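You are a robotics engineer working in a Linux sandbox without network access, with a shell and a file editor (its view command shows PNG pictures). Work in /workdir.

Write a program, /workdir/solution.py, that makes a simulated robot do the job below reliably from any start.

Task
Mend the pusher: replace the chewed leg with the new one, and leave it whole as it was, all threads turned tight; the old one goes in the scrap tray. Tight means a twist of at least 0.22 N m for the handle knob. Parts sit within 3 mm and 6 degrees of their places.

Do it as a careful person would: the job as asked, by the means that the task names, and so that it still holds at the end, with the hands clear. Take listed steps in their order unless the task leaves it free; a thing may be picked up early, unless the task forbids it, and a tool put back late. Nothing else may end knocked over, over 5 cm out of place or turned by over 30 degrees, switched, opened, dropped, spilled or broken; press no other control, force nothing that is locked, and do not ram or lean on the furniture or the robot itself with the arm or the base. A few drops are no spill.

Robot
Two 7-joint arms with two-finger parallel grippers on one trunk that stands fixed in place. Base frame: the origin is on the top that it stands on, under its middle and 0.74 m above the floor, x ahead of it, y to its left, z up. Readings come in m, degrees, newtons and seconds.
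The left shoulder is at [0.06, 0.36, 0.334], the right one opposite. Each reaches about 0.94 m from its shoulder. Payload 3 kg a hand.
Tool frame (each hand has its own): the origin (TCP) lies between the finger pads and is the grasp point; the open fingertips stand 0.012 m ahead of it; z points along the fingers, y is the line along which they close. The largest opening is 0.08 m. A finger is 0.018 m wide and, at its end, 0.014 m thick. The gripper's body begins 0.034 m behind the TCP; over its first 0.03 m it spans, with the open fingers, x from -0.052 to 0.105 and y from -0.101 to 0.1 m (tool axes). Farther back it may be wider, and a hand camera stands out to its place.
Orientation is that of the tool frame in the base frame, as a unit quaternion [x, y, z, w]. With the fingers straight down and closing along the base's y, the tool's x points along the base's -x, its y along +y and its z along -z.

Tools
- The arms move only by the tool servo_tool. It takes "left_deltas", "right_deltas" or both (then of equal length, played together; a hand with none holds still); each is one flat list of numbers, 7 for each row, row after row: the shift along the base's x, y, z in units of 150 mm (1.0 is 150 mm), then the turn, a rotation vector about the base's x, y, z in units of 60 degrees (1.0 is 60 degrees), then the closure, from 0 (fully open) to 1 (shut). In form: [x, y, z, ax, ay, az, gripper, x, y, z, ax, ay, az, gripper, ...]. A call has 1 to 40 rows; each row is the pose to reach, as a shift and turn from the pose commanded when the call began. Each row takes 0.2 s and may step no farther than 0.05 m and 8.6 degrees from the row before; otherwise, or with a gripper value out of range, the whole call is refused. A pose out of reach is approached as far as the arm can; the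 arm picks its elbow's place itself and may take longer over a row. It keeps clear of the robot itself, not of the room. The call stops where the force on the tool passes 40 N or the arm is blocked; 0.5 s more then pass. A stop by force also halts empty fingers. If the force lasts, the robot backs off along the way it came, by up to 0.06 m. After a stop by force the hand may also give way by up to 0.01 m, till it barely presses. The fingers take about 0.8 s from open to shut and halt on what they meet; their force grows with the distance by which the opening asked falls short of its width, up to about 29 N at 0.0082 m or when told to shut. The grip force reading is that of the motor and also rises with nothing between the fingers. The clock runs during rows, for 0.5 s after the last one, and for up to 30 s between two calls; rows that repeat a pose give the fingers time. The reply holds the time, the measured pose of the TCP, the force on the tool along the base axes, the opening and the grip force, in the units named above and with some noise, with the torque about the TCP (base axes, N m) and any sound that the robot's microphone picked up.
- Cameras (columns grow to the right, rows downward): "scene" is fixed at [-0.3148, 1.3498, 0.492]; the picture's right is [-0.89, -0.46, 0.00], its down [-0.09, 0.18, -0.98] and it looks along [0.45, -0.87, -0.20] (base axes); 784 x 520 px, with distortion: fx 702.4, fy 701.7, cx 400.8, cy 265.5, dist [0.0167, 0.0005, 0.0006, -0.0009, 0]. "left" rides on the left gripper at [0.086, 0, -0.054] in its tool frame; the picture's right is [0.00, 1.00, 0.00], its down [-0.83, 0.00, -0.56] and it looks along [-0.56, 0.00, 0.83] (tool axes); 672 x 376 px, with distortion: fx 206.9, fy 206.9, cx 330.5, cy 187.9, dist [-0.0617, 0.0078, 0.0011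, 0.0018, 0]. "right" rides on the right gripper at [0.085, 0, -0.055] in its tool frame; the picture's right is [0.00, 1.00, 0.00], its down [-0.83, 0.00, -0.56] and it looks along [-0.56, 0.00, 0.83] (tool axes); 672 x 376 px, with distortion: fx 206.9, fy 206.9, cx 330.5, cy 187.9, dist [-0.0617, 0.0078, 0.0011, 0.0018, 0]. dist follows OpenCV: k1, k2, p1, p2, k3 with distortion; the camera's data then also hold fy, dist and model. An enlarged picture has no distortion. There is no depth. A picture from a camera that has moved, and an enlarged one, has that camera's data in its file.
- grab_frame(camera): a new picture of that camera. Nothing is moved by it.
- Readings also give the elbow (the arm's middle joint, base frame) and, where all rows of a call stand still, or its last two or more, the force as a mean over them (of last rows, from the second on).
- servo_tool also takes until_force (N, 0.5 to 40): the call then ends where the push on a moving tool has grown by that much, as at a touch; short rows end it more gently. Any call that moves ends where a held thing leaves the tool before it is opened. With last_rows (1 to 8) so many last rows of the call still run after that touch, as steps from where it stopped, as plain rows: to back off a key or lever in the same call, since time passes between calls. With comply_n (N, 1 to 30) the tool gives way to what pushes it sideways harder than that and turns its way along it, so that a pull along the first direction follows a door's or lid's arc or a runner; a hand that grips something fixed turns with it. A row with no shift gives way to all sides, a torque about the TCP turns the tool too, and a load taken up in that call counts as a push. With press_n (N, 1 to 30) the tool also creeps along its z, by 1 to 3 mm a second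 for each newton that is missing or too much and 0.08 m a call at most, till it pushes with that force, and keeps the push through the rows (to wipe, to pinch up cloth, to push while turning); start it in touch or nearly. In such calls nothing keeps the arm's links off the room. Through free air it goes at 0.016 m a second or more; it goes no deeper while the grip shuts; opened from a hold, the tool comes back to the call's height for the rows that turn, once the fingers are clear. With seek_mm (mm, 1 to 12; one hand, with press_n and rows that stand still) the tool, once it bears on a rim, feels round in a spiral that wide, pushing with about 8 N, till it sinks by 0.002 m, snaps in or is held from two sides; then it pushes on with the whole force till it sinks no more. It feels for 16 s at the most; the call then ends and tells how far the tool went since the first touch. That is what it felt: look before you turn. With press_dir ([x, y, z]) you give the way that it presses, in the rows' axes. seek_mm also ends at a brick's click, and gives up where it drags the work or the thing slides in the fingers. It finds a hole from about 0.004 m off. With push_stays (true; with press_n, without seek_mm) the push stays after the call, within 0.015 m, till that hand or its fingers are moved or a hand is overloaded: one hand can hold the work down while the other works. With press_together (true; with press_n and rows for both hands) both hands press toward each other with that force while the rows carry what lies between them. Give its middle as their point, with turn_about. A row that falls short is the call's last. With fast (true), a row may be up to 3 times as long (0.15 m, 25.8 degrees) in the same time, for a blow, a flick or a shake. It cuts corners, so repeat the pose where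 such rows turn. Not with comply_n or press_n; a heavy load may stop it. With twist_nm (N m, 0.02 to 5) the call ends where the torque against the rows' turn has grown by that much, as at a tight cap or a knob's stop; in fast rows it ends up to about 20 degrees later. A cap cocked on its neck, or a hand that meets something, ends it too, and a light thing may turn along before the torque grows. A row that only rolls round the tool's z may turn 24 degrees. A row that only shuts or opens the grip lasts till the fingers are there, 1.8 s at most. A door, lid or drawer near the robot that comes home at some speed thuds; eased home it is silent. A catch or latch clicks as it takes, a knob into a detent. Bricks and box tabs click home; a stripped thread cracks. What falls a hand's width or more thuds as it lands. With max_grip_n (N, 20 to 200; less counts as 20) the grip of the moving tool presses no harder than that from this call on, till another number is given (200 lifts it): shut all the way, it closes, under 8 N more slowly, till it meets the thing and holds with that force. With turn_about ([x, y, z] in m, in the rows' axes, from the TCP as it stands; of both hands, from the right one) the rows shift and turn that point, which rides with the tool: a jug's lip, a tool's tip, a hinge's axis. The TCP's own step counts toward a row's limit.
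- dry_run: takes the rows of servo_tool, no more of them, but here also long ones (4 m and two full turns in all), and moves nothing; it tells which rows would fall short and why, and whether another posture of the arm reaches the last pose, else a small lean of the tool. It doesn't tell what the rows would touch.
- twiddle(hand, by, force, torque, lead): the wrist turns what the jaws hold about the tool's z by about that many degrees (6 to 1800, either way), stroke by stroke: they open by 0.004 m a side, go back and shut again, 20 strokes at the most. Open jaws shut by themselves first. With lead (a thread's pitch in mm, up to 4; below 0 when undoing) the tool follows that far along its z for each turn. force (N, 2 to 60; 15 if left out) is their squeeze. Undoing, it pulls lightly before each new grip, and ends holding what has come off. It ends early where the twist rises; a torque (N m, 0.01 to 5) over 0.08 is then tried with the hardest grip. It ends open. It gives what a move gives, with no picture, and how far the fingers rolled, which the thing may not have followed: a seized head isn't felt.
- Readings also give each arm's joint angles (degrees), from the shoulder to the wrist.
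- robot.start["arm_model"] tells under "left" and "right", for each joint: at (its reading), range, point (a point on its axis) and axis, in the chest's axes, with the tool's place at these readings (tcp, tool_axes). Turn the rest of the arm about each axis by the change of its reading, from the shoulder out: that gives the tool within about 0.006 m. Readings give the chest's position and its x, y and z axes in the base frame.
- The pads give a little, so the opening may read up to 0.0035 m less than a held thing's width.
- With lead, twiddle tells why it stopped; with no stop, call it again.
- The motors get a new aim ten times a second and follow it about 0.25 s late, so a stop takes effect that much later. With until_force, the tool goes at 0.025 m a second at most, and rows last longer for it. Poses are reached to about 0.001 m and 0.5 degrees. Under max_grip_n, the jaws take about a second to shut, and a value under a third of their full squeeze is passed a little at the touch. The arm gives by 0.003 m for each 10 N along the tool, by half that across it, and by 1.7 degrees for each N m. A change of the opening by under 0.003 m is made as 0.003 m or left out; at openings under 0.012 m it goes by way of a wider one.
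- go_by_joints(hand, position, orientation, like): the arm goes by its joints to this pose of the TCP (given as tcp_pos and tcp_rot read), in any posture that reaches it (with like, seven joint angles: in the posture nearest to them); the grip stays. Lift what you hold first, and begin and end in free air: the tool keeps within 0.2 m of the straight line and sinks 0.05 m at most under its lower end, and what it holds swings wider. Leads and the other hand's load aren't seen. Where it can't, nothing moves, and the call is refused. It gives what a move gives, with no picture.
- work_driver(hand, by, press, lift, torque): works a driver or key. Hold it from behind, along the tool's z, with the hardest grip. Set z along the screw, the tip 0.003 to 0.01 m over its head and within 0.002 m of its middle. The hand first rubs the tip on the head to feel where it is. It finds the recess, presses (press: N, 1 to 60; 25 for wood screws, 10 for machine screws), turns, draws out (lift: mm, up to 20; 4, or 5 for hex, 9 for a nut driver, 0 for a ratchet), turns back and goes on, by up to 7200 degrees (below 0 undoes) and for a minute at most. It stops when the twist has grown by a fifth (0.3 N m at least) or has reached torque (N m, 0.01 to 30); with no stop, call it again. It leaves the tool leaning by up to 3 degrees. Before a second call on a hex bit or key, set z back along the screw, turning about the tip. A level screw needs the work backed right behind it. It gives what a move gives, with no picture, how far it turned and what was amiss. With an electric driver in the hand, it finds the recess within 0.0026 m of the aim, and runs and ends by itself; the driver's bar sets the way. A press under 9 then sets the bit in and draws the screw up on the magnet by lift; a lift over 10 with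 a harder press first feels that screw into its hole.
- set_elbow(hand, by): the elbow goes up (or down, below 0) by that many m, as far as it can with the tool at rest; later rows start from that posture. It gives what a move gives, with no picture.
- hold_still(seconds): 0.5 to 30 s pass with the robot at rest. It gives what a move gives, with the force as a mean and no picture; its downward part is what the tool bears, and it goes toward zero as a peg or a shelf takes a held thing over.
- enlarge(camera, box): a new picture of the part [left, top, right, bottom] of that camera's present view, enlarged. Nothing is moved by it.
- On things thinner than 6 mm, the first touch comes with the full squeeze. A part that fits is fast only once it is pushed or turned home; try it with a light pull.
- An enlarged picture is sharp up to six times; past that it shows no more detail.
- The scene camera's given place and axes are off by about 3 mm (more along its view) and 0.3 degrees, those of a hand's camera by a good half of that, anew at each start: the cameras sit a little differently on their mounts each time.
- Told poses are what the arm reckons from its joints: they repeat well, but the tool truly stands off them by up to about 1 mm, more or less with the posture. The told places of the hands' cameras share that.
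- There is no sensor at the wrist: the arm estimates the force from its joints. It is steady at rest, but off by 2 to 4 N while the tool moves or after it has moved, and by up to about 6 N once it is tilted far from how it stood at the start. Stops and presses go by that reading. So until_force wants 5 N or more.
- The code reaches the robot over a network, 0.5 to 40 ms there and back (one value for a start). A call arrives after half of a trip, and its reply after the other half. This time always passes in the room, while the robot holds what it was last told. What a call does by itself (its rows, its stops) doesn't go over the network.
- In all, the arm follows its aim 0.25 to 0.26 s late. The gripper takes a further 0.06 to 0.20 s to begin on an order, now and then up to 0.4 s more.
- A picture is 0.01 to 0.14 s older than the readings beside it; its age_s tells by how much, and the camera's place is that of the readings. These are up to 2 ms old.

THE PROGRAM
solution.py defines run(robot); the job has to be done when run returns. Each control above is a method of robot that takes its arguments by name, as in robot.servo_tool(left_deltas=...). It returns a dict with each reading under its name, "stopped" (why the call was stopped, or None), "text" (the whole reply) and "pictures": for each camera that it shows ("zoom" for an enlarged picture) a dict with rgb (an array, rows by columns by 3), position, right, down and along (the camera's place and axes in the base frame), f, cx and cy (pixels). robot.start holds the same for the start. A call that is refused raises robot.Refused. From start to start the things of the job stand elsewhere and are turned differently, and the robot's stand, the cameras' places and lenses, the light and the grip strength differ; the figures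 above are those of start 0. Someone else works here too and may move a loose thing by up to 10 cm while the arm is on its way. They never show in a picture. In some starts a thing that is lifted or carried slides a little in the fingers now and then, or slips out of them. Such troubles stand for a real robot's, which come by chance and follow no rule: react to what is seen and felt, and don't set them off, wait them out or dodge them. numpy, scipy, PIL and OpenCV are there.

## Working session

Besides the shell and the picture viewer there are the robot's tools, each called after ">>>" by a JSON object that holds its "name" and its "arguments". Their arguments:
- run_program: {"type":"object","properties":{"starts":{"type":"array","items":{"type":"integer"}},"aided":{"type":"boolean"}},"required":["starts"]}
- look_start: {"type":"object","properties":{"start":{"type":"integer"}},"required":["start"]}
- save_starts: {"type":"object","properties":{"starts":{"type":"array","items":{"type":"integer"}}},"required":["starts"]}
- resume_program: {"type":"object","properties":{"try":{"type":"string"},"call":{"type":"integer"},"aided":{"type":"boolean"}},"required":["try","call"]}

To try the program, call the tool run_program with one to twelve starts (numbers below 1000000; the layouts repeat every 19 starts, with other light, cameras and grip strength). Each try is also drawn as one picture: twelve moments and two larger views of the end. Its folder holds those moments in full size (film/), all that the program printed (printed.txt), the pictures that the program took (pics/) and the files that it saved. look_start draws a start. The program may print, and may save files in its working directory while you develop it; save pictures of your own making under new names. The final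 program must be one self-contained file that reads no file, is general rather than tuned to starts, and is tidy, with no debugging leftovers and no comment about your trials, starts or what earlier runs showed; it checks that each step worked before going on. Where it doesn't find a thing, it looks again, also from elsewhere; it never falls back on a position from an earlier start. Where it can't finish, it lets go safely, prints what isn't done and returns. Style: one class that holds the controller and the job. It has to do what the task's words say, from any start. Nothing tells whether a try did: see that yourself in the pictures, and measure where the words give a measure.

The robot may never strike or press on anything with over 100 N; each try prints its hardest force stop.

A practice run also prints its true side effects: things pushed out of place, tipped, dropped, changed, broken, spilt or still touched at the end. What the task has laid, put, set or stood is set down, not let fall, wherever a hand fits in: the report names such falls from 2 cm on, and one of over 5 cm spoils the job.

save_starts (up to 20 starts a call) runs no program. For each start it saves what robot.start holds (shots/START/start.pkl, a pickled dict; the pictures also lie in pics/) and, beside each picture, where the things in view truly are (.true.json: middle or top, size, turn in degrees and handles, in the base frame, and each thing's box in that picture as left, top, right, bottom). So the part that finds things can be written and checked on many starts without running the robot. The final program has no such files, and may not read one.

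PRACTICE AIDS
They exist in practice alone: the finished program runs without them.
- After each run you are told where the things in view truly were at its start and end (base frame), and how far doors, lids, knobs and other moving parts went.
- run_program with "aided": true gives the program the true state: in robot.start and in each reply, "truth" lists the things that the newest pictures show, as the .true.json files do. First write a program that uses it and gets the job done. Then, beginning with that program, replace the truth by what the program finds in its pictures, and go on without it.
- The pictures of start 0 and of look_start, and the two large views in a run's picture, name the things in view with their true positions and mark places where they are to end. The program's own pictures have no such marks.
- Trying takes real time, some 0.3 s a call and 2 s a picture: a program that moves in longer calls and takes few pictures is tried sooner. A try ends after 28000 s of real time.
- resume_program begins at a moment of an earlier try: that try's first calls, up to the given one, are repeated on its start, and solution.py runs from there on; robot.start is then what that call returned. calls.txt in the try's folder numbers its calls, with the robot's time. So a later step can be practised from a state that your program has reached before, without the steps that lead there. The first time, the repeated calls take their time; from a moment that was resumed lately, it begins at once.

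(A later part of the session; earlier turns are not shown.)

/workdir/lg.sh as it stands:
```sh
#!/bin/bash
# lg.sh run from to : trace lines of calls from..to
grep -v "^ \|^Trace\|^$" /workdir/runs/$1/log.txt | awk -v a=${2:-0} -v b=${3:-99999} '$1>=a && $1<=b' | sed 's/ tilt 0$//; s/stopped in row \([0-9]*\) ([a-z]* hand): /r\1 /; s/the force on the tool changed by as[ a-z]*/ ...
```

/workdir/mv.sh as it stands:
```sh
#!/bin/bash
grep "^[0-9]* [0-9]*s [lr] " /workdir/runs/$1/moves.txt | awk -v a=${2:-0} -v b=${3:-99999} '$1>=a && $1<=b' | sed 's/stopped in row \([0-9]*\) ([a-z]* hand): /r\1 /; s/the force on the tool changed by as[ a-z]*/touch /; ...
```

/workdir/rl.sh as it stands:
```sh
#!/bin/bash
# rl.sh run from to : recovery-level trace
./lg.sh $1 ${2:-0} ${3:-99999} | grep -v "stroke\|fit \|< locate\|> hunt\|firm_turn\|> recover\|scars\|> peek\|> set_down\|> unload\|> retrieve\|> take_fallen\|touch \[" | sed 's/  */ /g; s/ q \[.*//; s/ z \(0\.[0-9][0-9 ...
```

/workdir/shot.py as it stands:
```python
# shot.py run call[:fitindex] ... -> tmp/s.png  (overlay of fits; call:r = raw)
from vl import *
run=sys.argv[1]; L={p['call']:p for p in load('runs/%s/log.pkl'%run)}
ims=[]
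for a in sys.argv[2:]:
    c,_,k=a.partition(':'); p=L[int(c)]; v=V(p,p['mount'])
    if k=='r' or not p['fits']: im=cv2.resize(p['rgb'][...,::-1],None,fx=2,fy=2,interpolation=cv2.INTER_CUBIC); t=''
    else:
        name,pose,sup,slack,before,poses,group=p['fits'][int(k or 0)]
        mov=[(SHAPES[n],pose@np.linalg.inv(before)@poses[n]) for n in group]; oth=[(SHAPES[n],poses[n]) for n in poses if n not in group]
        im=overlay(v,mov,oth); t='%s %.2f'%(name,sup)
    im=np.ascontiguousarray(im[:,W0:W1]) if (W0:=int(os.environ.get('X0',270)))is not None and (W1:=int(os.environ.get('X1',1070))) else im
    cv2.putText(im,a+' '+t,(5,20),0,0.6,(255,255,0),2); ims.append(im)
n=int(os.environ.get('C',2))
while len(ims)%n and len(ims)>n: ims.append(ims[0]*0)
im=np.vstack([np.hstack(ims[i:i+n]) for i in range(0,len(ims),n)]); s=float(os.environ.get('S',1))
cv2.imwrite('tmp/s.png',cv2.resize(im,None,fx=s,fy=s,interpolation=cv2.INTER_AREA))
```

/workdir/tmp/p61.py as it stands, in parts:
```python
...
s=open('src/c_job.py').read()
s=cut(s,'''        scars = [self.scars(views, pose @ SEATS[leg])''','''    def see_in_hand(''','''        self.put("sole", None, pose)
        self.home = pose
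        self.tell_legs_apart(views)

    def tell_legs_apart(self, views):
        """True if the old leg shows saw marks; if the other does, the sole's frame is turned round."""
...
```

>>> {"name": "run_program", "arguments": {"starts": [113,121,200,201,202,203,204,205,206,207,208,209], "aided": true}}

```text
start 113: the program ran to its end; ended at 1011 s after 721 calls; force stops 0; side effects: none; picture: runs/058_start113/film.png
truly, at the start (base frame, m): pusher sole middle [0.244, 0.13, 0.039], turned -55.0 degrees; leg middle [0.14, -0.144, 0.022], turned 78.0 degrees; leg middle [0.258, 0.141, 0.022], turned 125.0 degrees; riser middle [0.244, 0.13, 0.041], turned -55.0 degrees; pusher handle middle [0.244, 0.13, 0.092], turned -55.0 degrees; handle knob middle [0.188, 0.209, 0.076], turned -55.0 degrees; handle knob middle [0.301, 0.05, 0.076], turned -55.0 degrees; chewed leg middle [0.229, 0.12, 0.022], turned -55.0 degrees; scrap top [0.405, -0.12, 0.004], turned -90.0 degrees; pusher leaflet middle [0.584, 0.1, 0.133], turned -90.0 degrees; clamp knob middle [0.4, 0.452, 0.013], turned -70.0 degrees; clamp knob middle [0.4, 0.527, 0.013], turned -90.0 degrees; spacer middle [0.395, 0.595, 0.014], turned -90.0 degrees; feather middle [0.308, 0.468, 0.008], turned -90.0 degrees; feather middle [0.309, 0.516, 0.008], turned -93.0 degrees; scrap tray middle [0.405, -0.12, 0.015], turned -90.0 degrees
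truly, at the end (base frame, m): pusher sole middle [0.243, 0.13, 0.039], turned -54.0 degrees; leg middle [0.229, 0.12, 0.022], turned -54.0 degrees; leg middle [0.258, 0.14, 0.022], turned 126.0 degrees; riser middle [0.244, 0.13, 0.041], turned -55.0 degrees; pusher handle middle [0.243, 0.13, 0.092], turned -55.0 degrees; handle knob middle [0.185, 0.209, 0.076], turned -171.0 degrees; handle knob middle [0.299, 0.05, 0.076], turned 165.0 degrees; chewed leg middle [0.407, -0.12, 0.026], turned -90.0 degrees; scrap top [0.405, -0.12, 0.004], turned -90.0 degrees; spacer middle [0.395, 0.655, 0.014], turned -90.0 degrees; feather middle [0.309, 0.609, 0.008], turned -92.0 degrees; feather middle [0.225, 0.609, 0.008], turned -90.0 degrees; feather board leaflet middle [0.594, 0.82, 0.133], turned -90.0 degrees; spacer middle [0.395, 0.595, 0.014], turned -90.0 degrees
Trying to fit the new leg: the left hand was stopped: None
The pusher is mended.

start 121: the program ran to its end; ended at 899 s after 665 calls; force stops 0; side effects: none; picture: runs/058_start121/film.png
truly, at the start (base frame, m): pusher sole middle [0.243, -0.064, 0.039], turned -124.0 degrees; leg middle [0.368, -0.287, 0.022], turned -142.0 degrees; leg middle [0.257, -0.074, 0.022], turned 56.0 degrees; riser middle [0.243, -0.064, 0.041], turned -124.0 degrees; pusher handle middle [0.243, -0.064, 0.092], turned -124.0 degrees; handle knob middle [0.297, 0.017, 0.076], turned -124.0 degrees; handle knob middle [0.187, -0.145, 0.076], turned -124.0 degrees; scrap top [0.452, -0.008, 0.004], turned 88.0 degrees; pusher leaflet middle [0.624, 0.04, 0.133], turned -89.0 degrees; scrap tray middle [0.452, -0.008, 0.015], turned 88.0 degrees
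truly, at the end (base frame, m): pusher sole middle [0.244, -0.064, 0.039], turned -124.0 degrees; leg middle [0.23, -0.054, 0.022], turned -123.0 degrees; leg middle [0.259, -0.074, 0.022], turned 56.0 degrees; riser middle [0.244, -0.064, 0.041], turned -124.0 degrees; pusher handle middle [0.245, -0.063, 0.092], turned -124.0 degrees; handle knob middle [0.298, 0.019, 0.076], turned 133.0 degrees; handle knob middle [0.19, -0.145, 0.076], turned 94.0 degrees; chewed leg middle [0.451, -0.008, 0.026], turned -92.0 degrees; scrap top [0.452, -0.008, 0.004], turned 88.0 degrees; feather middle [0.358, 0.605, 0.008], turned -88.0 degrees
The pusher is mended.

start 200: the program ran to its end; ended at 998 s after 704 calls; force stops 0; side effects: none; picture: runs/058_start200/film.png
truly, at the start (base frame, m): pusher sole middle [0.227, 0.073, 0.039], turned -117.0 degrees; leg middle [0.193, -0.094, 0.022], turned 173.0 degrees; leg middle [0.243, 0.065, 0.022], turned 63.0 degrees; riser middle [0.227, 0.073, 0.041], turned -117.0 degrees; pusher handle middle [0.227, 0.073, 0.092], turned -117.0 degrees; handle knob middle [0.272, 0.16, 0.076], turned -117.0 degrees; handle knob middle [0.182, -0.015, 0.076], turned -117.0 degrees; chewed leg middle [0.212, 0.081, 0.022], turned -117.0 degrees; scrap top [0.301, -0.27, 0.004], turned -166.0 degrees; pusher leaflet middle [0.562, 0.125, 0.133], turned -94.0 degrees; clamp knob middle [0.45, 0.402, 0.013], turned -70.0 degrees; feather middle [0.358, 0.418, 0.008], turned -90.0 degrees; clamp knob middle [0.45, 0.477, 0.013], turned -90.0 degrees; feather middle [0.359, 0.466, 0.008], turned -93.0 degrees; feather middle [0.358, 0.511, 0.008], turned -89.0 degrees; spacer middle [0.445, 0.545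, 0.014], turned -90.0 degrees
truly, at the end (base frame, m): pusher sole middle [0.225, 0.077, 0.039], turned -114.0 degrees; leg middle [0.208, 0.084, 0.022], turned -115.0 degrees; leg middle [0.241, 0.07, 0.022], turned 66.0 degrees; riser middle [0.225, 0.077, 0.041], turned -114.0 degrees; pusher handle middle [0.225, 0.077, 0.092], turned -114.0 degrees; handle knob middle [0.264, 0.167, 0.076], turned 130.0 degrees; handle knob middle [0.184, -0.012, 0.076], turned 129.0 degrees; chewed leg middle [0.301, -0.268, 0.026], turned 14.0 degrees; scrap top [0.301, -0.27, 0.004], turned -166.0 degrees
Trying to fit the riser: the riser slipped out of the fingers
The pusher is mended.

start 201: the program ran to its end; ended at 1023 s after 736 calls; force stops 0; side effects: none; picture: runs/058_start201/film.png
truly, at the start (base frame, m): pusher sole middle [0.217, 0.07, 0.039], turned -164.0 degrees; leg middle [0.23, -0.182, 0.022], turned -37.0 degrees; leg middle [0.222, 0.053, 0.022], turned 16.0 degrees; riser middle [0.217, 0.07, 0.041], turned -164.0 degrees; pusher handle middle [0.217, 0.07, 0.092], turned -164.0 degrees; handle knob middle [0.311, 0.096, 0.076], turned -164.0 degrees; handle knob middle [0.122, 0.043, 0.076], turned -164.0 degrees; chewed leg middle [0.213, 0.087, 0.022], turned -164.0 degrees; scrap top [0.405, -0.17, 0.004], turned -90.0 degrees; pusher leaflet middle [0.568, 0.023, 0.133], turned -92.0 degrees; clamp knob middle [0.4, 0.402, 0.013], turned -70.0 degrees; scrap tray middle [0.405, -0.17, 0.015], turned -90.0 degrees; clamp knob middle [0.4, 0.477, 0.013], turned -90.0 degrees; feather middle [0.308, 0.418, 0.008], turned -90.0 degrees; feather middle [0.309, 0.466, 0.008], turned -93.0 degrees
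truly, at the end (base frame, m): pusher sole middle [0.217, 0.07, 0.039], turned -165.0 degrees; leg middle [0.212, 0.087, 0.022], turned -165.0 degrees; leg middle [0.222, 0.053, 0.022], turned 15.0 degrees; riser middle [0.217, 0.069, 0.041], turned -165.0 degrees; pusher handle middle [0.218, 0.07, 0.092], turned -165.0 degrees; handle knob middle [0.312, 0.096, 0.076], turned 76.0 degrees; handle knob middle [0.123, 0.044, 0.076], turned 54.0 degrees; chewed leg middle [0.407, -0.167, 0.026], turned -90.0 degrees; scrap top [0.405, -0.17, 0.004], turned -90.0 degrees; feather middle [0.308, 0.605, 0.008], turned -88.0 degrees; feather middle [0.226, 0.607, 0.008], turned -93.0 degrees; feather board leaflet middle [0.594, 0.77, 0.133], turned -90.0 degrees
Trying to take the first knob off: the first knob did not come to stand
Trying to fit the riser: the riser has shifted in the fingers
The pusher is mended.

start 202: the program ran to its end; ended at 972 s after 697 calls; force stops 0; side effects: none; picture: runs/058_start202/film.png
truly, at the start (base frame, m): pusher sole middle [0.253, 0.115, 0.039], turned -150.0 degrees; leg middle [0.283, -0.266, 0.022], turned 170.0 degrees; leg middle [0.262, 0.1, 0.022], turned 30.0 degrees; riser middle [0.253, 0.115, 0.041], turned -150.0 degrees; pusher handle middle [0.253, 0.115, 0.092], turned -150.0 degrees; handle knob middle [0.337, 0.164, 0.076], turned -150.0 degrees; handle knob middle [0.167, 0.066, 0.076], turned -150.0 degrees; chewed leg middle [0.244, 0.131, 0.022], turned -150.0 degrees; scrap top [0.271, -0.133, 0.004], turned 4.0 degrees; pusher leaflet middle [0.545, -0.018, 0.133], turned -89.0 degrees; spacer middle [0.395, 0.495, 0.014], turned -90.0 degrees; clamp knob middle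 [0.4, 0.427, 0.013], turned -90.0 degrees; spacer middle [0.395, 0.555, 0.014], turned -90.0 degrees; clamp knob middle [0.4, 0.352, 0.013], turned -70.0 degrees; feather board leaflet middle [0.593, 0.72, 0.133], turned -90.0 degrees; feather middle [0.308, 0.461, 0.008], turned -89.0 degrees
truly, at the end (base frame, m): pusher sole middle [0.26, 0.112, 0.039], turned -145.0 degrees; leg middle [0.25, 0.127, 0.022], turned -145.0 degrees; leg middle [0.27, 0.097, 0.022], turned 35.0 degrees; riser middle [0.26, 0.112, 0.041], turned -145.0 degrees; pusher handle middle [0.26, 0.112, 0.092], turned -145.0 degrees; handle knob middle [0.34, 0.169, 0.076], turned 104.0 degrees; handle knob middle [0.18, 0.056, 0.076], turned 79.0 degrees; chewed leg middle [0.271, -0.132, 0.026], turned -177.0 degrees; scrap top [0.271, -0.133, 0.004], turned 4.0 degrees; feather board leaflet middle [0.593, 0.72, 0.133], turned -90.0 degrees
Trying to fit the riser: the riser has shifted in the fingers
The pusher is mended.

start 203: the program ran to its end; ended at 916 s after 650 calls; force stops 0; side effects: none; picture: runs/058_start203/film.png
truly, at the start (base frame, m): pusher sole middle [0.363, 0.052, 0.039], turned -132.0 degrees; leg middle [0.129, -0.098, 0.022], turned 168.0 degrees; leg middle [0.377, 0.04, 0.022], turned 48.0 degrees; riser middle [0.363, 0.052, 0.041], turned -132.0 degrees; pusher handle middle [0.363, 0.052, 0.092], turned -132.0 degrees; handle knob middle [0.429, 0.124, 0.076], turned -132.0 degrees; handle knob middle [0.297, -0.021, 0.076], turned -132.0 degrees; chewed leg middle [0.35, 0.064, 0.022], turned -132.0 degrees; pusher leaflet middle [0.58, 0.023, 0.133], turned -90.0 degrees; clamp knob middle [0.4, 0.352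, 0.013], turned -70.0 degrees; clamp knob middle [0.4, 0.427, 0.013], turned -90.0 degrees; scrap tray middle [0.32, -0.352, 0.015], turned 94.0 degrees; feather middle [0.308, 0.368, 0.008], turned -90.0 degrees; feather middle [0.309, 0.416, 0.008], turned -93.0 degrees; spacer middle [0.395, 0.495, 0.014], turned -90.0 degrees
truly, at the end (base frame, m): pusher sole middle [0.368, 0.049, 0.039], turned -127.0 degrees; leg middle [0.353, 0.06, 0.022], turned -127.0 degrees; leg middle [0.382, 0.039, 0.022], turned 53.0 degrees; riser middle [0.368, 0.049, 0.041], turned -127.0 degrees; pusher handle middle [0.368, 0.05, 0.092], turned -127.0 degrees; handle knob middle [0.427, 0.128, 0.076], turned 84.0 degrees; handle knob middle [0.308, -0.028, 0.076], turned 119.0 degrees; chewed leg middle [0.321, -0.355, 0.026], turned -86.0 degrees; scrap top [0.32, -0.352, 0.004], turned 94.0 degrees; feather board leaflet middle [0.593, 0.72, 0.133], turned -90.0 degrees
The pusher is mended.

start 204: the program ran to its end; ended at 933 s after 683 calls; force stops 0; side effects: none; picture: runs/058_start204/film.png
truly, at the start (base frame, m): pusher sole middle [0.291, 0.143, 0.039], turned -45.0 degrees; leg middle [0.122, -0.165, 0.022], turned -75.0 degrees; leg middle [0.304, 0.155, 0.022], turned 135.0 degrees; riser middle [0.291, 0.143, 0.041], turned -45.0 degrees; pusher handle middle [0.291, 0.143, 0.092], turned -45.0 degrees; handle knob middle [0.222, 0.211, 0.076], turned -45.0 degrees; handle knob middle [0.362, 0.073, 0.076], turned -45.0 degrees; chewed leg middle [0.279, 0.13, 0.022], turned -45.0 degrees; scrap top [0.405, -0.12, 0.004], turned -90.0 degrees; pusher leaflet middle [0.577, 0.134, 0.133], turned -90.0 degrees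; scrap tray middle [0.405, -0.12, 0.015], turned -90.0 degrees; clamp knob middle [0.4, 0.452, 0.013], turned -70.0 degrees; clamp knob middle [0.4, 0.527, 0.013], turned -90.0 degrees; feather middle [0.308, 0.468, 0.008], turned -90.0 degrees; feather middle [0.309, 0.516, 0.008], turned -93.0 degrees; spacer middle [0.395, 0.595, 0.014], turned -90.0 degrees
truly, at the end (base frame, m): pusher sole middle [0.292, 0.142, 0.039], turned -44.0 degrees; leg middle [0.28, 0.129, 0.022], turned -44.0 degrees; leg middle [0.304, 0.154, 0.022], turned 136.0 degrees; riser middle [0.293, 0.142, 0.041], turned -44.0 degrees; pusher handle middle [0.292, 0.143, 0.092], turned -44.0 degrees; handle knob middle [0.221, 0.21, 0.076], turned -160.0 degrees; handle knob middle [0.362, 0.074, 0.076], turned 170.0 degrees; chewed leg middle [0.408, -0.12, 0.026], turned -90.0 degrees; scrap top [0.405, -0.12, 0.004], turned -90.0 degrees; feather middle [0.308, 0.655, 0.008], turned -88.0 degrees; spacer middle [0.395, 0.655, 0.014], turned -90.0 degrees; feather middle [0.309, 0.609, 0.008], turned -92.0 degrees; feather board leaflet middle [0.594, 0.82, 0.133], turned -90.0 degrees; spacer middle [0.395, 0.595, 0.014], turned -90.0 degrees
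The pusher is mended.

start 205: the program ran to its end; ended at 927 s after 677 calls; force stops 0; side effects: none; picture: runs/058_start205/film.png
truly, at the start (base frame, m): pusher sole middle [0.215, 0.207, 0.039], turned -84.0 degrees; leg middle [0.386, 0.063, 0.022], turned 9.0 degrees; leg middle [0.233, 0.209, 0.022], turned 96.0 degrees; riser middle [0.215, 0.207, 0.041], turned -84.0 degrees; pusher handle middle [0.215, 0.207, 0.092], turned -84.0 degrees; handle knob middle [0.205, 0.303, 0.076], turned -84.0 degrees; handle knob middle [0.226, 0.108, 0.076], turned -84.0 degrees; chewed leg middle [0.198, 0.205, 0.022], turned -84.0 degrees; scrap top [0.435, -0.189, 0.004], turned -85.0 degrees; pusher leaflet middle [0.624, 0.043, 0.133], turned -88.0 degrees; clamp knob middle [0.45, 0.477, 0.013], turned -90.0 degrees; spacer middle [0.445, 0.545, 0.014], turned -90.0 degrees; clamp knob middle [0.45, 0.402, 0.013], turned -70.0 degrees; spacer middle [0.445, 0.605, 0.014], turned -90.0 degrees; feather middle [0.358, 0.511, 0.008], turned -89.0 degrees; feather middle [0.359, 0.466, 0.008], turned -93.0 degrees
truly, at the end (base frame, m): pusher sole middle [0.215, 0.205, 0.039], turned -84.0 degrees; leg middle [0.198, 0.203, 0.022], turned -84.0 degrees; leg middle [0.233, 0.207, 0.022], turned 96.0 degrees; riser middle [0.216, 0.205, 0.041], turned -84.0 degrees; pusher handle middle [0.216, 0.205, 0.092], turned -84.0 degrees; handle knob middle [0.204, 0.303, 0.076], turned 148.0 degrees; handle knob middle [0.226, 0.108, 0.076], turned 128.0 degrees; chewed leg middle [0.437, -0.189, 0.026], turned -85.0 degrees; scrap top [0.435, -0.189, 0.004], turned -85.0 degrees; feather middle [0.276, 0.607, 0.008], turned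 -93.0 degrees; feather middle [0.358, 0.605, 0.008], turned -88.0 degrees
The pusher is mended.

start 206: the program ran to its end; ended at 1018 s after 720 calls; force stops 0; side effects: none; picture: runs/058_start206/film.png
truly, at the start (base frame, m): pusher sole middle [0.361, 0.12, 0.039], turned -96.0 degrees; leg middle [0.288, -0.356, 0.022], turned 55.0 degrees; leg middle [0.378, 0.118, 0.022], turned 84.0 degrees; riser middle [0.361, 0.12, 0.041], turned -96.0 degrees; pusher handle middle [0.361, 0.12, 0.092], turned -96.0 degrees; handle knob middle [0.37, 0.216, 0.076], turned -96.0 degrees; handle knob middle [0.351, 0.021, 0.076], turned -96.0 degrees; chewed leg middle [0.343, 0.121, 0.022], turned -96.0 degrees; scrap top [0.271, -0.144, 0.004], turned 0.0 degrees; pusher leaflet middle [0.559, -0.104, 0.133], turned -89.0 degrees; clamp knob middle [0.45, 0.302, 0.013], turned -70.0 degrees; clamp knob middle [0.45, 0.377, 0.013], turned -90.0 degrees; spacer middle [0.445, 0.445, 0.014], turned -90.0 degrees; feather middle [0.358, 0.318, 0.008], turned -90.0 degrees; feather middle [0.359, 0.366, 0.008], turned -93.0 degrees; spacer middle [0.445, 0.505, 0.014], turned -90.0 degrees
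truly, at the end (base frame, m): pusher sole middle [0.362, 0.121, 0.039], turned -89.0 degrees; leg middle [0.344, 0.121, 0.022], turned -89.0 degrees; leg middle [0.379, 0.121, 0.022], turned 91.0 degrees; riser middle [0.362, 0.121, 0.041], turned -89.0 degrees; pusher handle middle [0.363, 0.121, 0.092], turned -89.0 degrees; handle knob middle [0.36, 0.219, 0.076], turned -11.0 degrees; handle knob middle [0.365, 0.024, 0.076], turned 36.0 degrees; chewed leg middle [0.27, -0.144, 0.026], turned 180.0 degrees; scrap top [0.271, -0.144, 0.004], turned 0.0 degrees
Trying to fit the riser: the riser slipped out of the fingers
The pusher is mended.

start 207: the program ran to its end; ended at 1014 s after 726 calls; force stops 0; side effects: none; picture: runs/058_start207/film.png
truly, at the start (base frame, m): pusher sole middle [0.238, 0.134, 0.039], turned -156.0 degrees; leg middle [0.33, -0.374, 0.022], turned -137.0 degrees; leg middle [0.245, 0.118, 0.022], turned 24.0 degrees; riser middle [0.238, 0.134, 0.041], turned -156.0 degrees; pusher handle middle [0.238, 0.134, 0.092], turned -156.0 degrees; handle knob middle [0.327, 0.173, 0.076], turned -156.0 degrees; handle knob middle [0.147, 0.095, 0.076], turned -156.0 degrees; chewed leg middle [0.231, 0.151, 0.022], turned -156.0 degrees; scrap top [0.321, -0.128, 0.004], turned -19.0 degrees; pusher leaflet middle [0.595, -0.046, 0.133], turned -87.0 degrees; clamp knob middle [0.45, 0.377, 0.013], turned -90.0 degrees; spacer middle [0.445, 0.445, 0.014], turned -90.0 degrees; clamp knob middle [0.45, 0.302, 0.013], turned -70.0 degrees; spacer middle [0.445, 0.505, 0.014], turned -90.0 degrees; feather middle [0.358, 0.411, 0.008], turned -89.0 degrees; feather middle [0.359, 0.366, 0.008],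 turned -93.0 degrees
truly, at the end (base frame, m): pusher sole middle [0.243, 0.134, 0.039], turned -150.0 degrees; leg middle [0.234, 0.15, 0.022], turned -151.0 degrees; leg middle [0.251, 0.119, 0.022], turned 29.0 degrees; riser middle [0.243, 0.135, 0.041], turned -150.0 degrees; pusher handle middle [0.243, 0.135, 0.092], turned -150.0 degrees; handle knob middle [0.328, 0.183, 0.076], turned 34.0 degrees; handle knob middle [0.158, 0.086, 0.076], turned 12.0 degrees; chewed leg middle [0.32, -0.125, 0.026], turned 160.0 degrees; scrap top [0.321, -0.128, 0.004], turned -19.0 degrees
Trying to fit the first knob: the sole is out of sight
Trying to fit the first knob: the sole is out of sight
The pusher is mended.

start 208: the program ran to its end; ended at 962 s after 704 calls; force stops 0; side effects: none; picture: runs/058_start208/film.png
truly, at the start (base frame, m): pusher sole middle [0.244, 0.13, 0.039], turned -55.0 degrees; leg middle [0.14, -0.144, 0.022], turned 78.0 degrees; leg middle [0.258, 0.141, 0.022], turned 125.0 degrees; riser middle [0.244, 0.13, 0.041], turned -55.0 degrees; pusher handle middle [0.244, 0.13, 0.092], turned -55.0 degrees; handle knob middle [0.188, 0.209, 0.076], turned -55.0 degrees; handle knob middle [0.301, 0.05, 0.076], turned -55.0 degrees; chewed leg middle [0.229, 0.12, 0.022], turned -55.0 degrees; scrap top [0.405, -0.12, 0.004], turned -90.0 degrees; pusher leaflet middle [0.584, 0.1, 0.133], turned -90.0 degrees; clamp knob middle [0.4, 0.452, 0.013], turned -70.0 degrees; clamp knob middle [0.4, 0.527, 0.013], turned -90.0 degrees; scrap tray middle [0.405, -0.12, 0.015], turned -90.0 degrees; spacer middle [0.395, 0.595, 0.014], turned -90.0 degrees; feather middle [0.308, 0.468, 0.008],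 turned -90.0 degrees; feather middle [0.309, 0.516, 0.008], turned -93.0 degrees
truly, at the end (base frame, m): pusher sole middle [0.244, 0.129, 0.039], turned -54.0 degrees; leg middle [0.23, 0.119, 0.022], turned -54.0 degrees; leg middle [0.259, 0.14, 0.022], turned 126.0 degrees; riser middle [0.245, 0.13, 0.041], turned -54.0 degrees; pusher handle middle [0.245, 0.13, 0.092], turned -54.0 degrees; handle knob middle [0.186, 0.209, 0.076], turned -170.0 degrees; handle knob middle [0.301, 0.05, 0.076], turned 163.0 degrees; chewed leg middle [0.406, -0.12, 0.026], turned -90.0 degrees; scrap top [0.405, -0.12, 0.004], turned -90.0 degrees; feather middle [0.308, 0.655, 0.008], turned -88.0 degrees; feather middle [0.226, 0.657, 0.008], turned -93.0 degrees; spacer middle [0.395, 0.655, 0.014], turned -90.0 degrees; feather middle [0.309, 0.609, 0.008], turned -92.0 degrees; feather middle [0.225, 0.609, 0.008], turned -90.0 degrees; feather board leaflet middle [0.594, 0.82, 0.133], turned -90.0 degrees; spacer middle [0.395, 0.595, 0.014], turned -90.0 degrees
The pusher is mended.

start 209: the program ran to its end; ended at 934 s after 655 calls; force stops 0; side effects: none; picture: runs/058_start209/film.png
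truly, at the start (base frame, m): pusher sole middle [0.34, 0.081, 0.039], turned -37.0 degrees; leg middle [0.125, -0.07, 0.022], turned 67.0 degrees; leg middle [0.35, 0.095, 0.022], turned 143.0 degrees; riser middle [0.34, 0.081, 0.041], turned -37.0 degrees; pusher handle middle [0.34, 0.081, 0.092], turned -37.0 degrees; handle knob middle [0.262, 0.139, 0.076], turned -37.0 degrees; handle knob middle [0.419, 0.021, 0.076], turned -37.0 degrees; chewed leg middle [0.329, 0.067, 0.022], turned -37.0 degrees; scrap top [0.455, -0.17, 0.004], turned -90.0 degrees; scrap tray middle [0.455, -0.17, 0.015], turned -90.0 degrees; clamp knob middle [0.45, 0.402, 0.013], turned -70.0 degrees; pusher leaflet middle [0.621, 0.083, 0.133], turned -92.0 degrees; clamp knob middle [0.45, 0.477, 0.013], turned -90.0 degrees; feather middle [0.358, 0.418, 0.008], turned -90.0 degrees; spacer middle [0.445, 0.545, 0.014], turned -90.0 degrees; feather middle [0.359, 0.466, 0.008], turned -93.0 degrees
truly, at the end (base frame, m): pusher sole middle [0.349, 0.085, 0.039], turned -29.0 degrees; leg middle [0.34, 0.069, 0.022], turned -29.0 degrees; leg middle [0.358, 0.101, 0.022], turned 151.0 degrees; riser middle [0.35, 0.085, 0.041], turned -29.0 degrees; pusher handle middle [0.349, 0.084, 0.092], turned -29.0 degrees; handle knob middle [0.263, 0.132, 0.076], turned -148.0 degrees; handle knob middle [0.435, 0.038, 0.076], turned 33.0 degrees; chewed leg middle [0.457, -0.169, 0.026], turned -90.0 degrees; scrap top [0.455, -0.17, 0.004], turned -90.0 degrees; feather middle [0.276, 0.607, 0.008], turned -93.0 degrees; feather middle [0.358, 0.605, 0.008], turned -88.0 degrees
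The pusher is mended.
```

```bash
cd /workdir && cp -r src tmp/src_058
for r in 113 201 202 207; do echo == $r; grep -B3 SETBACK runs/058_start$r/log.txt | sed 's/  */ /g; s/ q \[.*//' | cut -c1-140; done; echo; grep -h "thread_on\|tipping" runs/058_*/log.txt | awk '/tipping/{split($4,a,"/"); t=t" "a[1]} /thread_on/{printf "%s:%s(%s) | ", substr($5,1,1),$6,t; t=""}'; echo; grep -h "< lower" runs/058_*/log.txt | awk '{printf "%.1f ", $5*1000}'
```

```text
== 113
332 469s < choose new leg sole left cost 17.8 goal [0.28 0.092] -96
332 469s > pick new leg l
336 481s fit new leg/None n2 sup 0.96 d -4.4 -2.7 0.3 | 0.0 0.0 -0.1 err 0.7 -0.8 -0.3 0.3 tilt 0
337 482s SETBACK the left hand was stopped: None
== 201
160 242s fit first knob/right n3 sup 0.81 d -0.0 -0.1 -0.0 | -0.0 -0.0 1.0 err 0.1 -0.6 1.1 1.0 tilt 0
161 242s stop: stopped in row 3 (right hand): the force on the tool changed by as muc [0.3399 0.2405 0.0314] F [0.6, 0.4, -0.2] Tz 0.02
161 243s < lower 0.0095 gap 0.0316 36.3 z 0.0314
161 243s SETBACK the first knob did not come to stand
--
385 543s fit riser/right n1 sup 0.92 d 1.5 0.1 -1.4 | 0.0 -2.9 0.1 err 0.2 0.2 1.6 0.2 tilt 4
385 543s fit sole/None n1 sup 0.89 d 0.6 0.6 -0.0 | 0.0 -0.0 -0.1 err -0.5 0.2 -0.4 0.1 tilt 0
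388 545s fit riser/right n1 sup 0.70 d -0.8 0.0 0.5 | -0.0 0.5 -0.1 err 0.5 -0.4 1.9 -0.0 tilt 1
388 545s SETBACK the riser has shifted in the fingers
== 202
372 536s fit riser/right n1 sup 0.68 d 1.1 0.3 -0.6 | -0.0 -3.2 0.1 err -0.1 -0.2 5.6 -0.1 tilt 7
372 536s fit sole/None n1 sup 0.92 d -0.5 -0.2 0.0 | 0.0 0.0 -0.0 err -0.1 0.7 -0.3 -0.1 tilt 0
375 538s fit riser/right n1 sup 0.65 d 0.3 -0.1 0.4 | 0.0 -0.2 0.1 err 0.4 0.5 5.6 0.3 tilt 4
375 538s SETBACK the riser has shifted in the fingers
== 207
556 773s fit first knob/right n3 sup 0.89 d -0.1 -0.4 -0.0 | -0.0 0.0 6.3 err -0.3 -0.2 0.7 2.6 tilt 0
556 773s fit sole/None n1 sup 0.32 d -0.0 -0.1 0.1 | 0.0 0.0 0.1 err -1.7 -1.5 0.1 -0.6 tilt 0
556 773s fit sole/None n3 sup 0.32 d 0.0 -0.2 0.1 | 0.0 0.0 0.1 err -1.7 -1.5 0.1 -0.7 tilt 0
556 773s SETBACK the sole is out of sight
--
684 950s < stroke first knob u 37 rise 1.4 (0.1) yaw 35.6 turned -52 True gap 0.0461
685 950s fit sole/None n1 sup 0.28 d -1.4 1.0 -0.4 | 0.0 0.0 0.6 err -1.4 -0.4 -0.7 -0.6 tilt 0
685 950s fit sole/None n3 sup 0.06 d -51.4 61.9 -0.0 | 0.0 -0.0 45.4 err 7.0 78.9 -0.4 44.2 tilt 0
685 950s SETBACK the sole is out of sight

r:1.0( 0.1 0.0 0.0) | h:1.0( -0.1 0.0 0.0) | r:1.0( -0.0 -0.0 0.1) | h:1.0( 0.1 -0.0 0.1) | r:1.0( 7.0 0.5 0.0) | h:1.0( -0.1 0.1 0.1) | r:1.0( -0.1 0.0 0.0) | h:1.0( -0.4 0.0 0.0) | r:1.0( -0.1 0.0 0.0) | h:1.0( 0.1 -0.0 0.1) | r:1.0( -0.2 0.0 0.0) | h:1.0( -0.1 0.0 0.0) | r:1.0( 0.0 0.0 0.1) | h:1.0( 0.0 0.0 0.0) | r:1.0( -0.1 0.0 0.0) | h:1.0( 0.0 0.0 0.0) | r:1.0( -0.1 0.0 0.0) | h:1.0( -0.3 0.0 -0.1) | r:1.0( -0.0 -0.0 -0.1) | h:1.0( 0.5 -0.0 0.1) | r:1.0( 0.0 0.1 0.0) | h:1.0( 0.0 0.1 0.0) | r:1.0( 0.0 0.0 0.0) | h:1.0( 0.0 0.0 0.0) | 
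2.7 0.4 0.5 -0.8 -0.9 -0.9 -0.1 0.1 -0.4 -1.2 -0.6 -0.1 3.8 0.3 0.2 -0.7 -0.7 -0.3 -0.3 -1.2 -0.2 -0.5 -0.0 3.2 0.6 2.1 0.3 -0.5 0.2 -0.1 0.2 3.4 -0.4 0.1 -0.3 2.5 9.5 9.7 0.7 1.8 -0.2 0.1 0.3 1.1 -0.3 0.6 0.2 0.2 3.9 0.4 0.4 -0.4 -0.4 -1.1 0.1 -0.1 1.8 0.1 -0.3 -0.6 -0.4 -0.2 0.5 0.8 -0.8 0.1 1.5 -0.8 -0.3 -0.7 -0.9 2.0 0.1 0.1 0.0 -1.3 -0.6 -0.5 -0.8 -1.0 -1.0 -1.4 3.6 2.0 0.8 0.3 0.6 -0.2 -0.4 -0.1 0.5 -0.4 -0.2 0.4 3.6 0.2 -0.4 1.3 -0.0 1.7 -0.9 0.3 0.4 -0.3 0.2 0.6 -0.1 0.9 0.6 0.8 -0.2 -0.0 -1.8 0.3 -0.1 0.3 -0.0 0.8 -0.2 3.7 0.5 0.9 0.0 -0.6 -0.5 -0.5 0.4 -0.3 -0.9 -1.0 -0.3 3.6 0.0 0.3 -0.2 0.2 -0.5 -0.0 -0.3 0.1 -0.4 -0.4 
```

```bash
cd /workdir && X0=0 X1=1344 S=0.58 python shot.py 058_start207 556:0 685:0 && cp tmp/s.png tmp/s1.png; X0=0 X1=1344 S=0.58 python shot.py 058_start201 160:r $(./lg.sh 058_start201 162 200 | grep -m1 "fit " | cut -d' ' -f1):r && python -c "
import cv2,numpy as np; cv2.imwrite('tmp/s.png',np.vstack([cv2.imread('tmp/s1.png'),cv2.imread('tmp/s.png')]))"; W=120 ./rl.sh 058_start201 150 200; W=200 ./mv.sh 058_start201 158 170; for f in runs/058_*; do grep "fit sole" $f/log.txt | awk '{print $7}' | sort -n | awk -v f=${f#*start} '{a[NR]=$1} END{printf "%s: %s %s %s med %s | ", f,a[1],a[3],a[8],a[int(NR/2)]}'; done
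```

```text
157 239s < choose first knob right cost 0.8 goal [0.34 0.24] -36
161 243s < lower 0.0095 gap 0.0316 36.3 z0.031
161 243s SETBACK the first knob did not come to stand
165 248s < choose first knob right cost 2.7 goal [0.4 0.24] -66
169 253s < lower 0.0097 gap 0.0316 36.1 z0.031
180 266s located first knob True at [-168. -72. 13.] yaw -80 tilt 5 err -0.1 1.4 0.6 -1.5
180 266s < settled first knob 1.0
180 266s > take_off first knob r
180 266s > take_off second knob r
180 266s > unscrew second knob r
187 281s < reach_knob second knob 0.0
159 242s r n9 2.8s to [0.3405 0.2396 0.0369] -19.3 err [0.9 0.2 0.4] [ 0.1 -0.1 0.5] gap 0.032 F [2.0, 0.8, -1.9] Tz 0.17 q [ 36 51 32 97 -37 43 -74] {} 
161 243s r n3 1.5s to [0.3406 0.2396 0.0279] -20.2 err [-0.9 -0.6 -3.5] [ 0.1 -0.2 -0.2] gap 0.0316 F [0.6, 0.4, -0.2] Tz 0.02 q [ 36 52 32 97 -38 43 -73] {'until_force': 7} r3 touch ; the commanded p
162 245s r n5 1.6s to [0.3399 0.2405 0.2 ] -20.0 err [1.2 0.9 0.1] [-0.1 0. 0. ] gap 0.0316 F [0.5, 1.3, -1.0] Tz -0.01 q [ 29 35 42 99 -27 56 -79] {} 
164 248s r n1 0.8s to [0.3397 0.2401 0.2004] -20.0 err [ 0.1 -0.1 0.1] [-0.2 0. 0. ] gap 0.0316 F [1.4, 0.4, -2.2] Tz 0.06 q [ 65 28 0 100 0 53 -95] {} 
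167 250s r n6 2.1s to [0.4003 0.2394 0.0619] -50.0 err [ 0.5 -1. 0.1] [-0.1 -0.5 0. ] gap 0.0316 F [1.8, 1.3, -1.9] Tz 0.08 q [ 65 46 -5 92 6 42 -73] {} 
168 252s r n9 2.3s to [0.4003 0.2394 0.0279] -50.0 err [-0.3 -0.6 -3.8] [ 0.1 -0. -0.2] gap 0.0316 F [-0.3, -2.0, 8.3] Tz 0.14 q [ 64 49 -5 91 6 40 -73] {'until_force': 12} 
169 253s r n6 1.4s to [0.4003 0.2394 0.0169] -50.0 err [ 0.2 -0.9 -14.7] [ 0.1 -0. -0.1] gap 0.0316 F [0.5, -0.2, 1.0] Tz 0.09 q [ 64 49 -5 91 5 40 -73] {'until_force': 12} r4 touch ; the commanded po
170 254s r n1 0.9s to [0.4011 0.2398 0.0316] -49.9 err [0.1 0.1 0.1] [0. 0. 0.] gap 0.0456 F [0.9, -0.3, 0.1] Tz 0.09 q [ 64 49 -5 91 5 40 -73] {} 
113: 0.41 0.45 0.51 med 0.60 | 121: 0.41 0.42 0.48 med 0.56 | 200: 0.40 0.45 0.47 med 0.59 | 201: 0.42 0.52 0.54 med 0.68 | 202: 0.50 0.52 0.60 med 0.68 | 203: 0.44 0.46 0.50 med 0.61 | 204: 0.48 0.51 0.54 med 0.65 | 205: 0.45 0.52 0.53 med 0.67 | 206: 0.41 0.48 0.52 med 0.61 | 207: 0.06 0.32 0.50 med 0.65 | 208: 0.48 0.51 0.52 med 0.63 | 209: 0.40 0.46 0.53 med 0.65 | 
```

View /workdir/tmp/s.png

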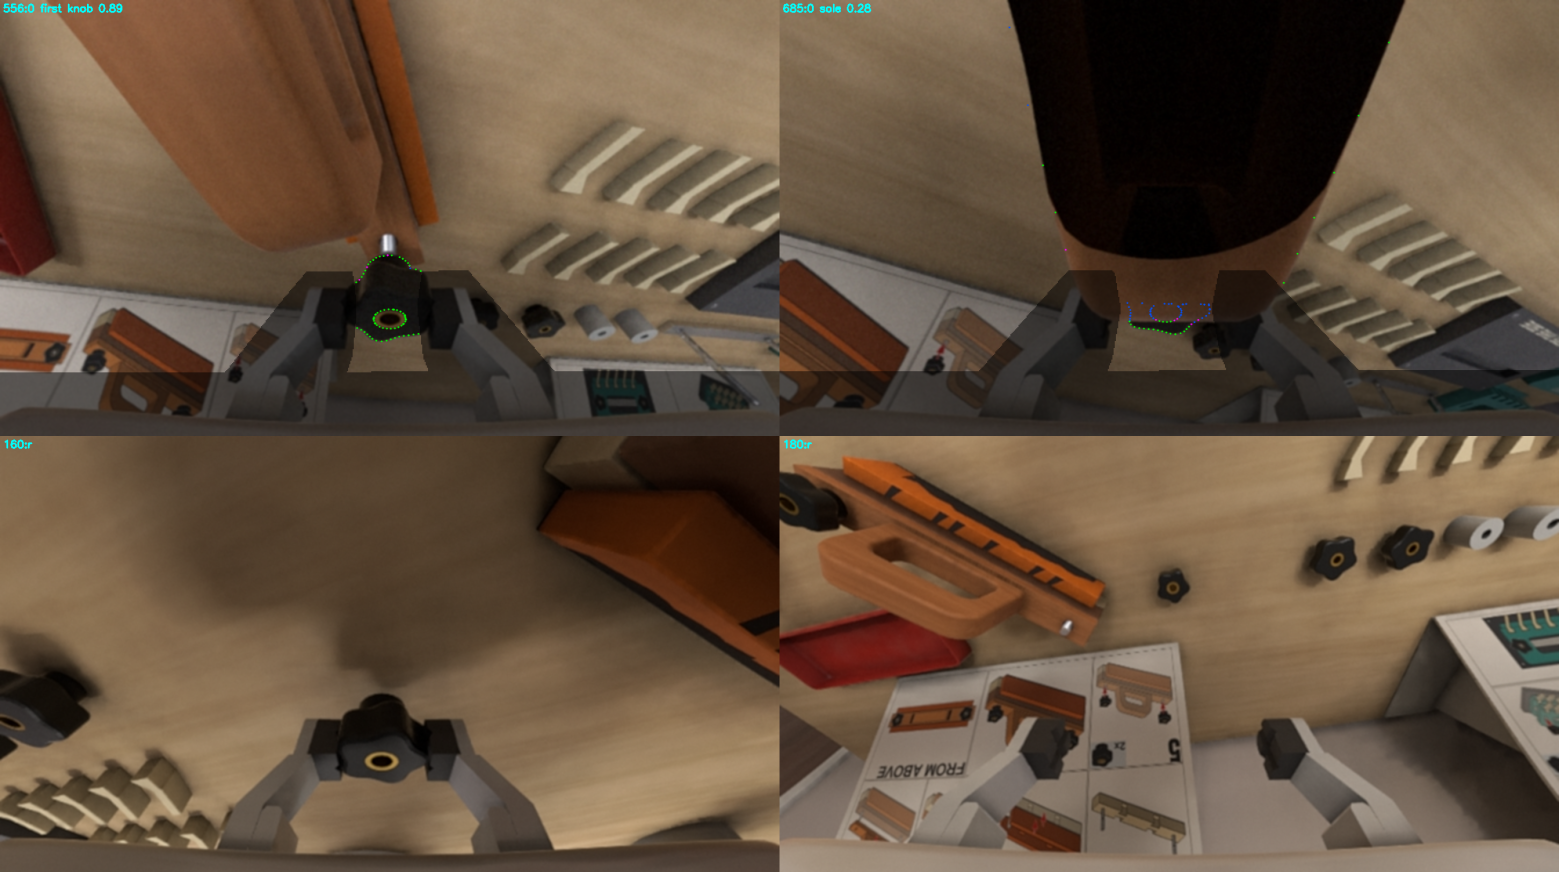

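```bash
cd /workdir && grep -n -B8 -A8 "tipping 7.0" runs/058_start200/log.txt | cut -d- -f2- | sed 's/  */ /g; s/ q \[.*//' | cut -c1-120; c=$(grep "tipping 7.0" runs/058_start200/log.txt | cut -d' ' -f1); X0=440 X1=900 S=0.7 C=4 python shot.py 058_start200 $((c-3)):r $c:r $((c+2)):r $((c+4)):r
```

```text
389 560s < close_in riser None gap 0.0296 44.4 z 0.0297
391 561s fit riser/right n1 sup 0.85 d -0.8 0.1 -0.7 | -0.0 0.5 0.1 err 0.1 0.0 -0.1 -0.5 tilt 0
392 561s < choose riser sole right cost 0.0 goal [0.23 0.074] -112
392 561s > insert riser r
392 561s > peek sole r
395 565s fit riser/right n1 sup 0.92 d -1.1 -0.2 -0.1 | 0.0 -0.5 0.0 err -1.0 0.2 -0.7 -0.4 tilt 0
395 565s fit sole/None n1 sup 0.84 d -0.2 -0.8 -0.1 | 0.0 -0.0 -0.3 err -1.1 0.7 -0.2 -0.2 tilt 0
398 567s fit riser/right n1 sup 0.92 d 0.0 0.1 -0.2 | -0.0 -0.1 -0.0 err -1.1 -0.6 -1.1 -0.4 tilt 0
7.1/2.6
405 579s tipping 0.5/-0.9/4.1
407 581s tipping 0.0/-0.3/4.8
409 583s stop: stopped in row 5 (right hand): the force on the tool changed by as muc [0.2158 0.0427 0.0614] F [-0.8, 0.
409 585s < lower 0.0034 gap 0.0295 44.2 z 0.0614
409 585s < thread_on riser 1.0
412 587s fit sole/None n1 sup 0.91 d 1.8 1.5 -0.8 | 0.0 -0.0 -0.4 err -1.2 1.4 -1.0 -0.6 tilt 0
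412 587s fit riser/sole n1 sup 0.82 d -0.4 -0.5 -1.2 | -0.0 0.2 -0.0 err -0.6 1.2 -1.7 -0.6 tilt 0
412 587s > assemble handle r
```

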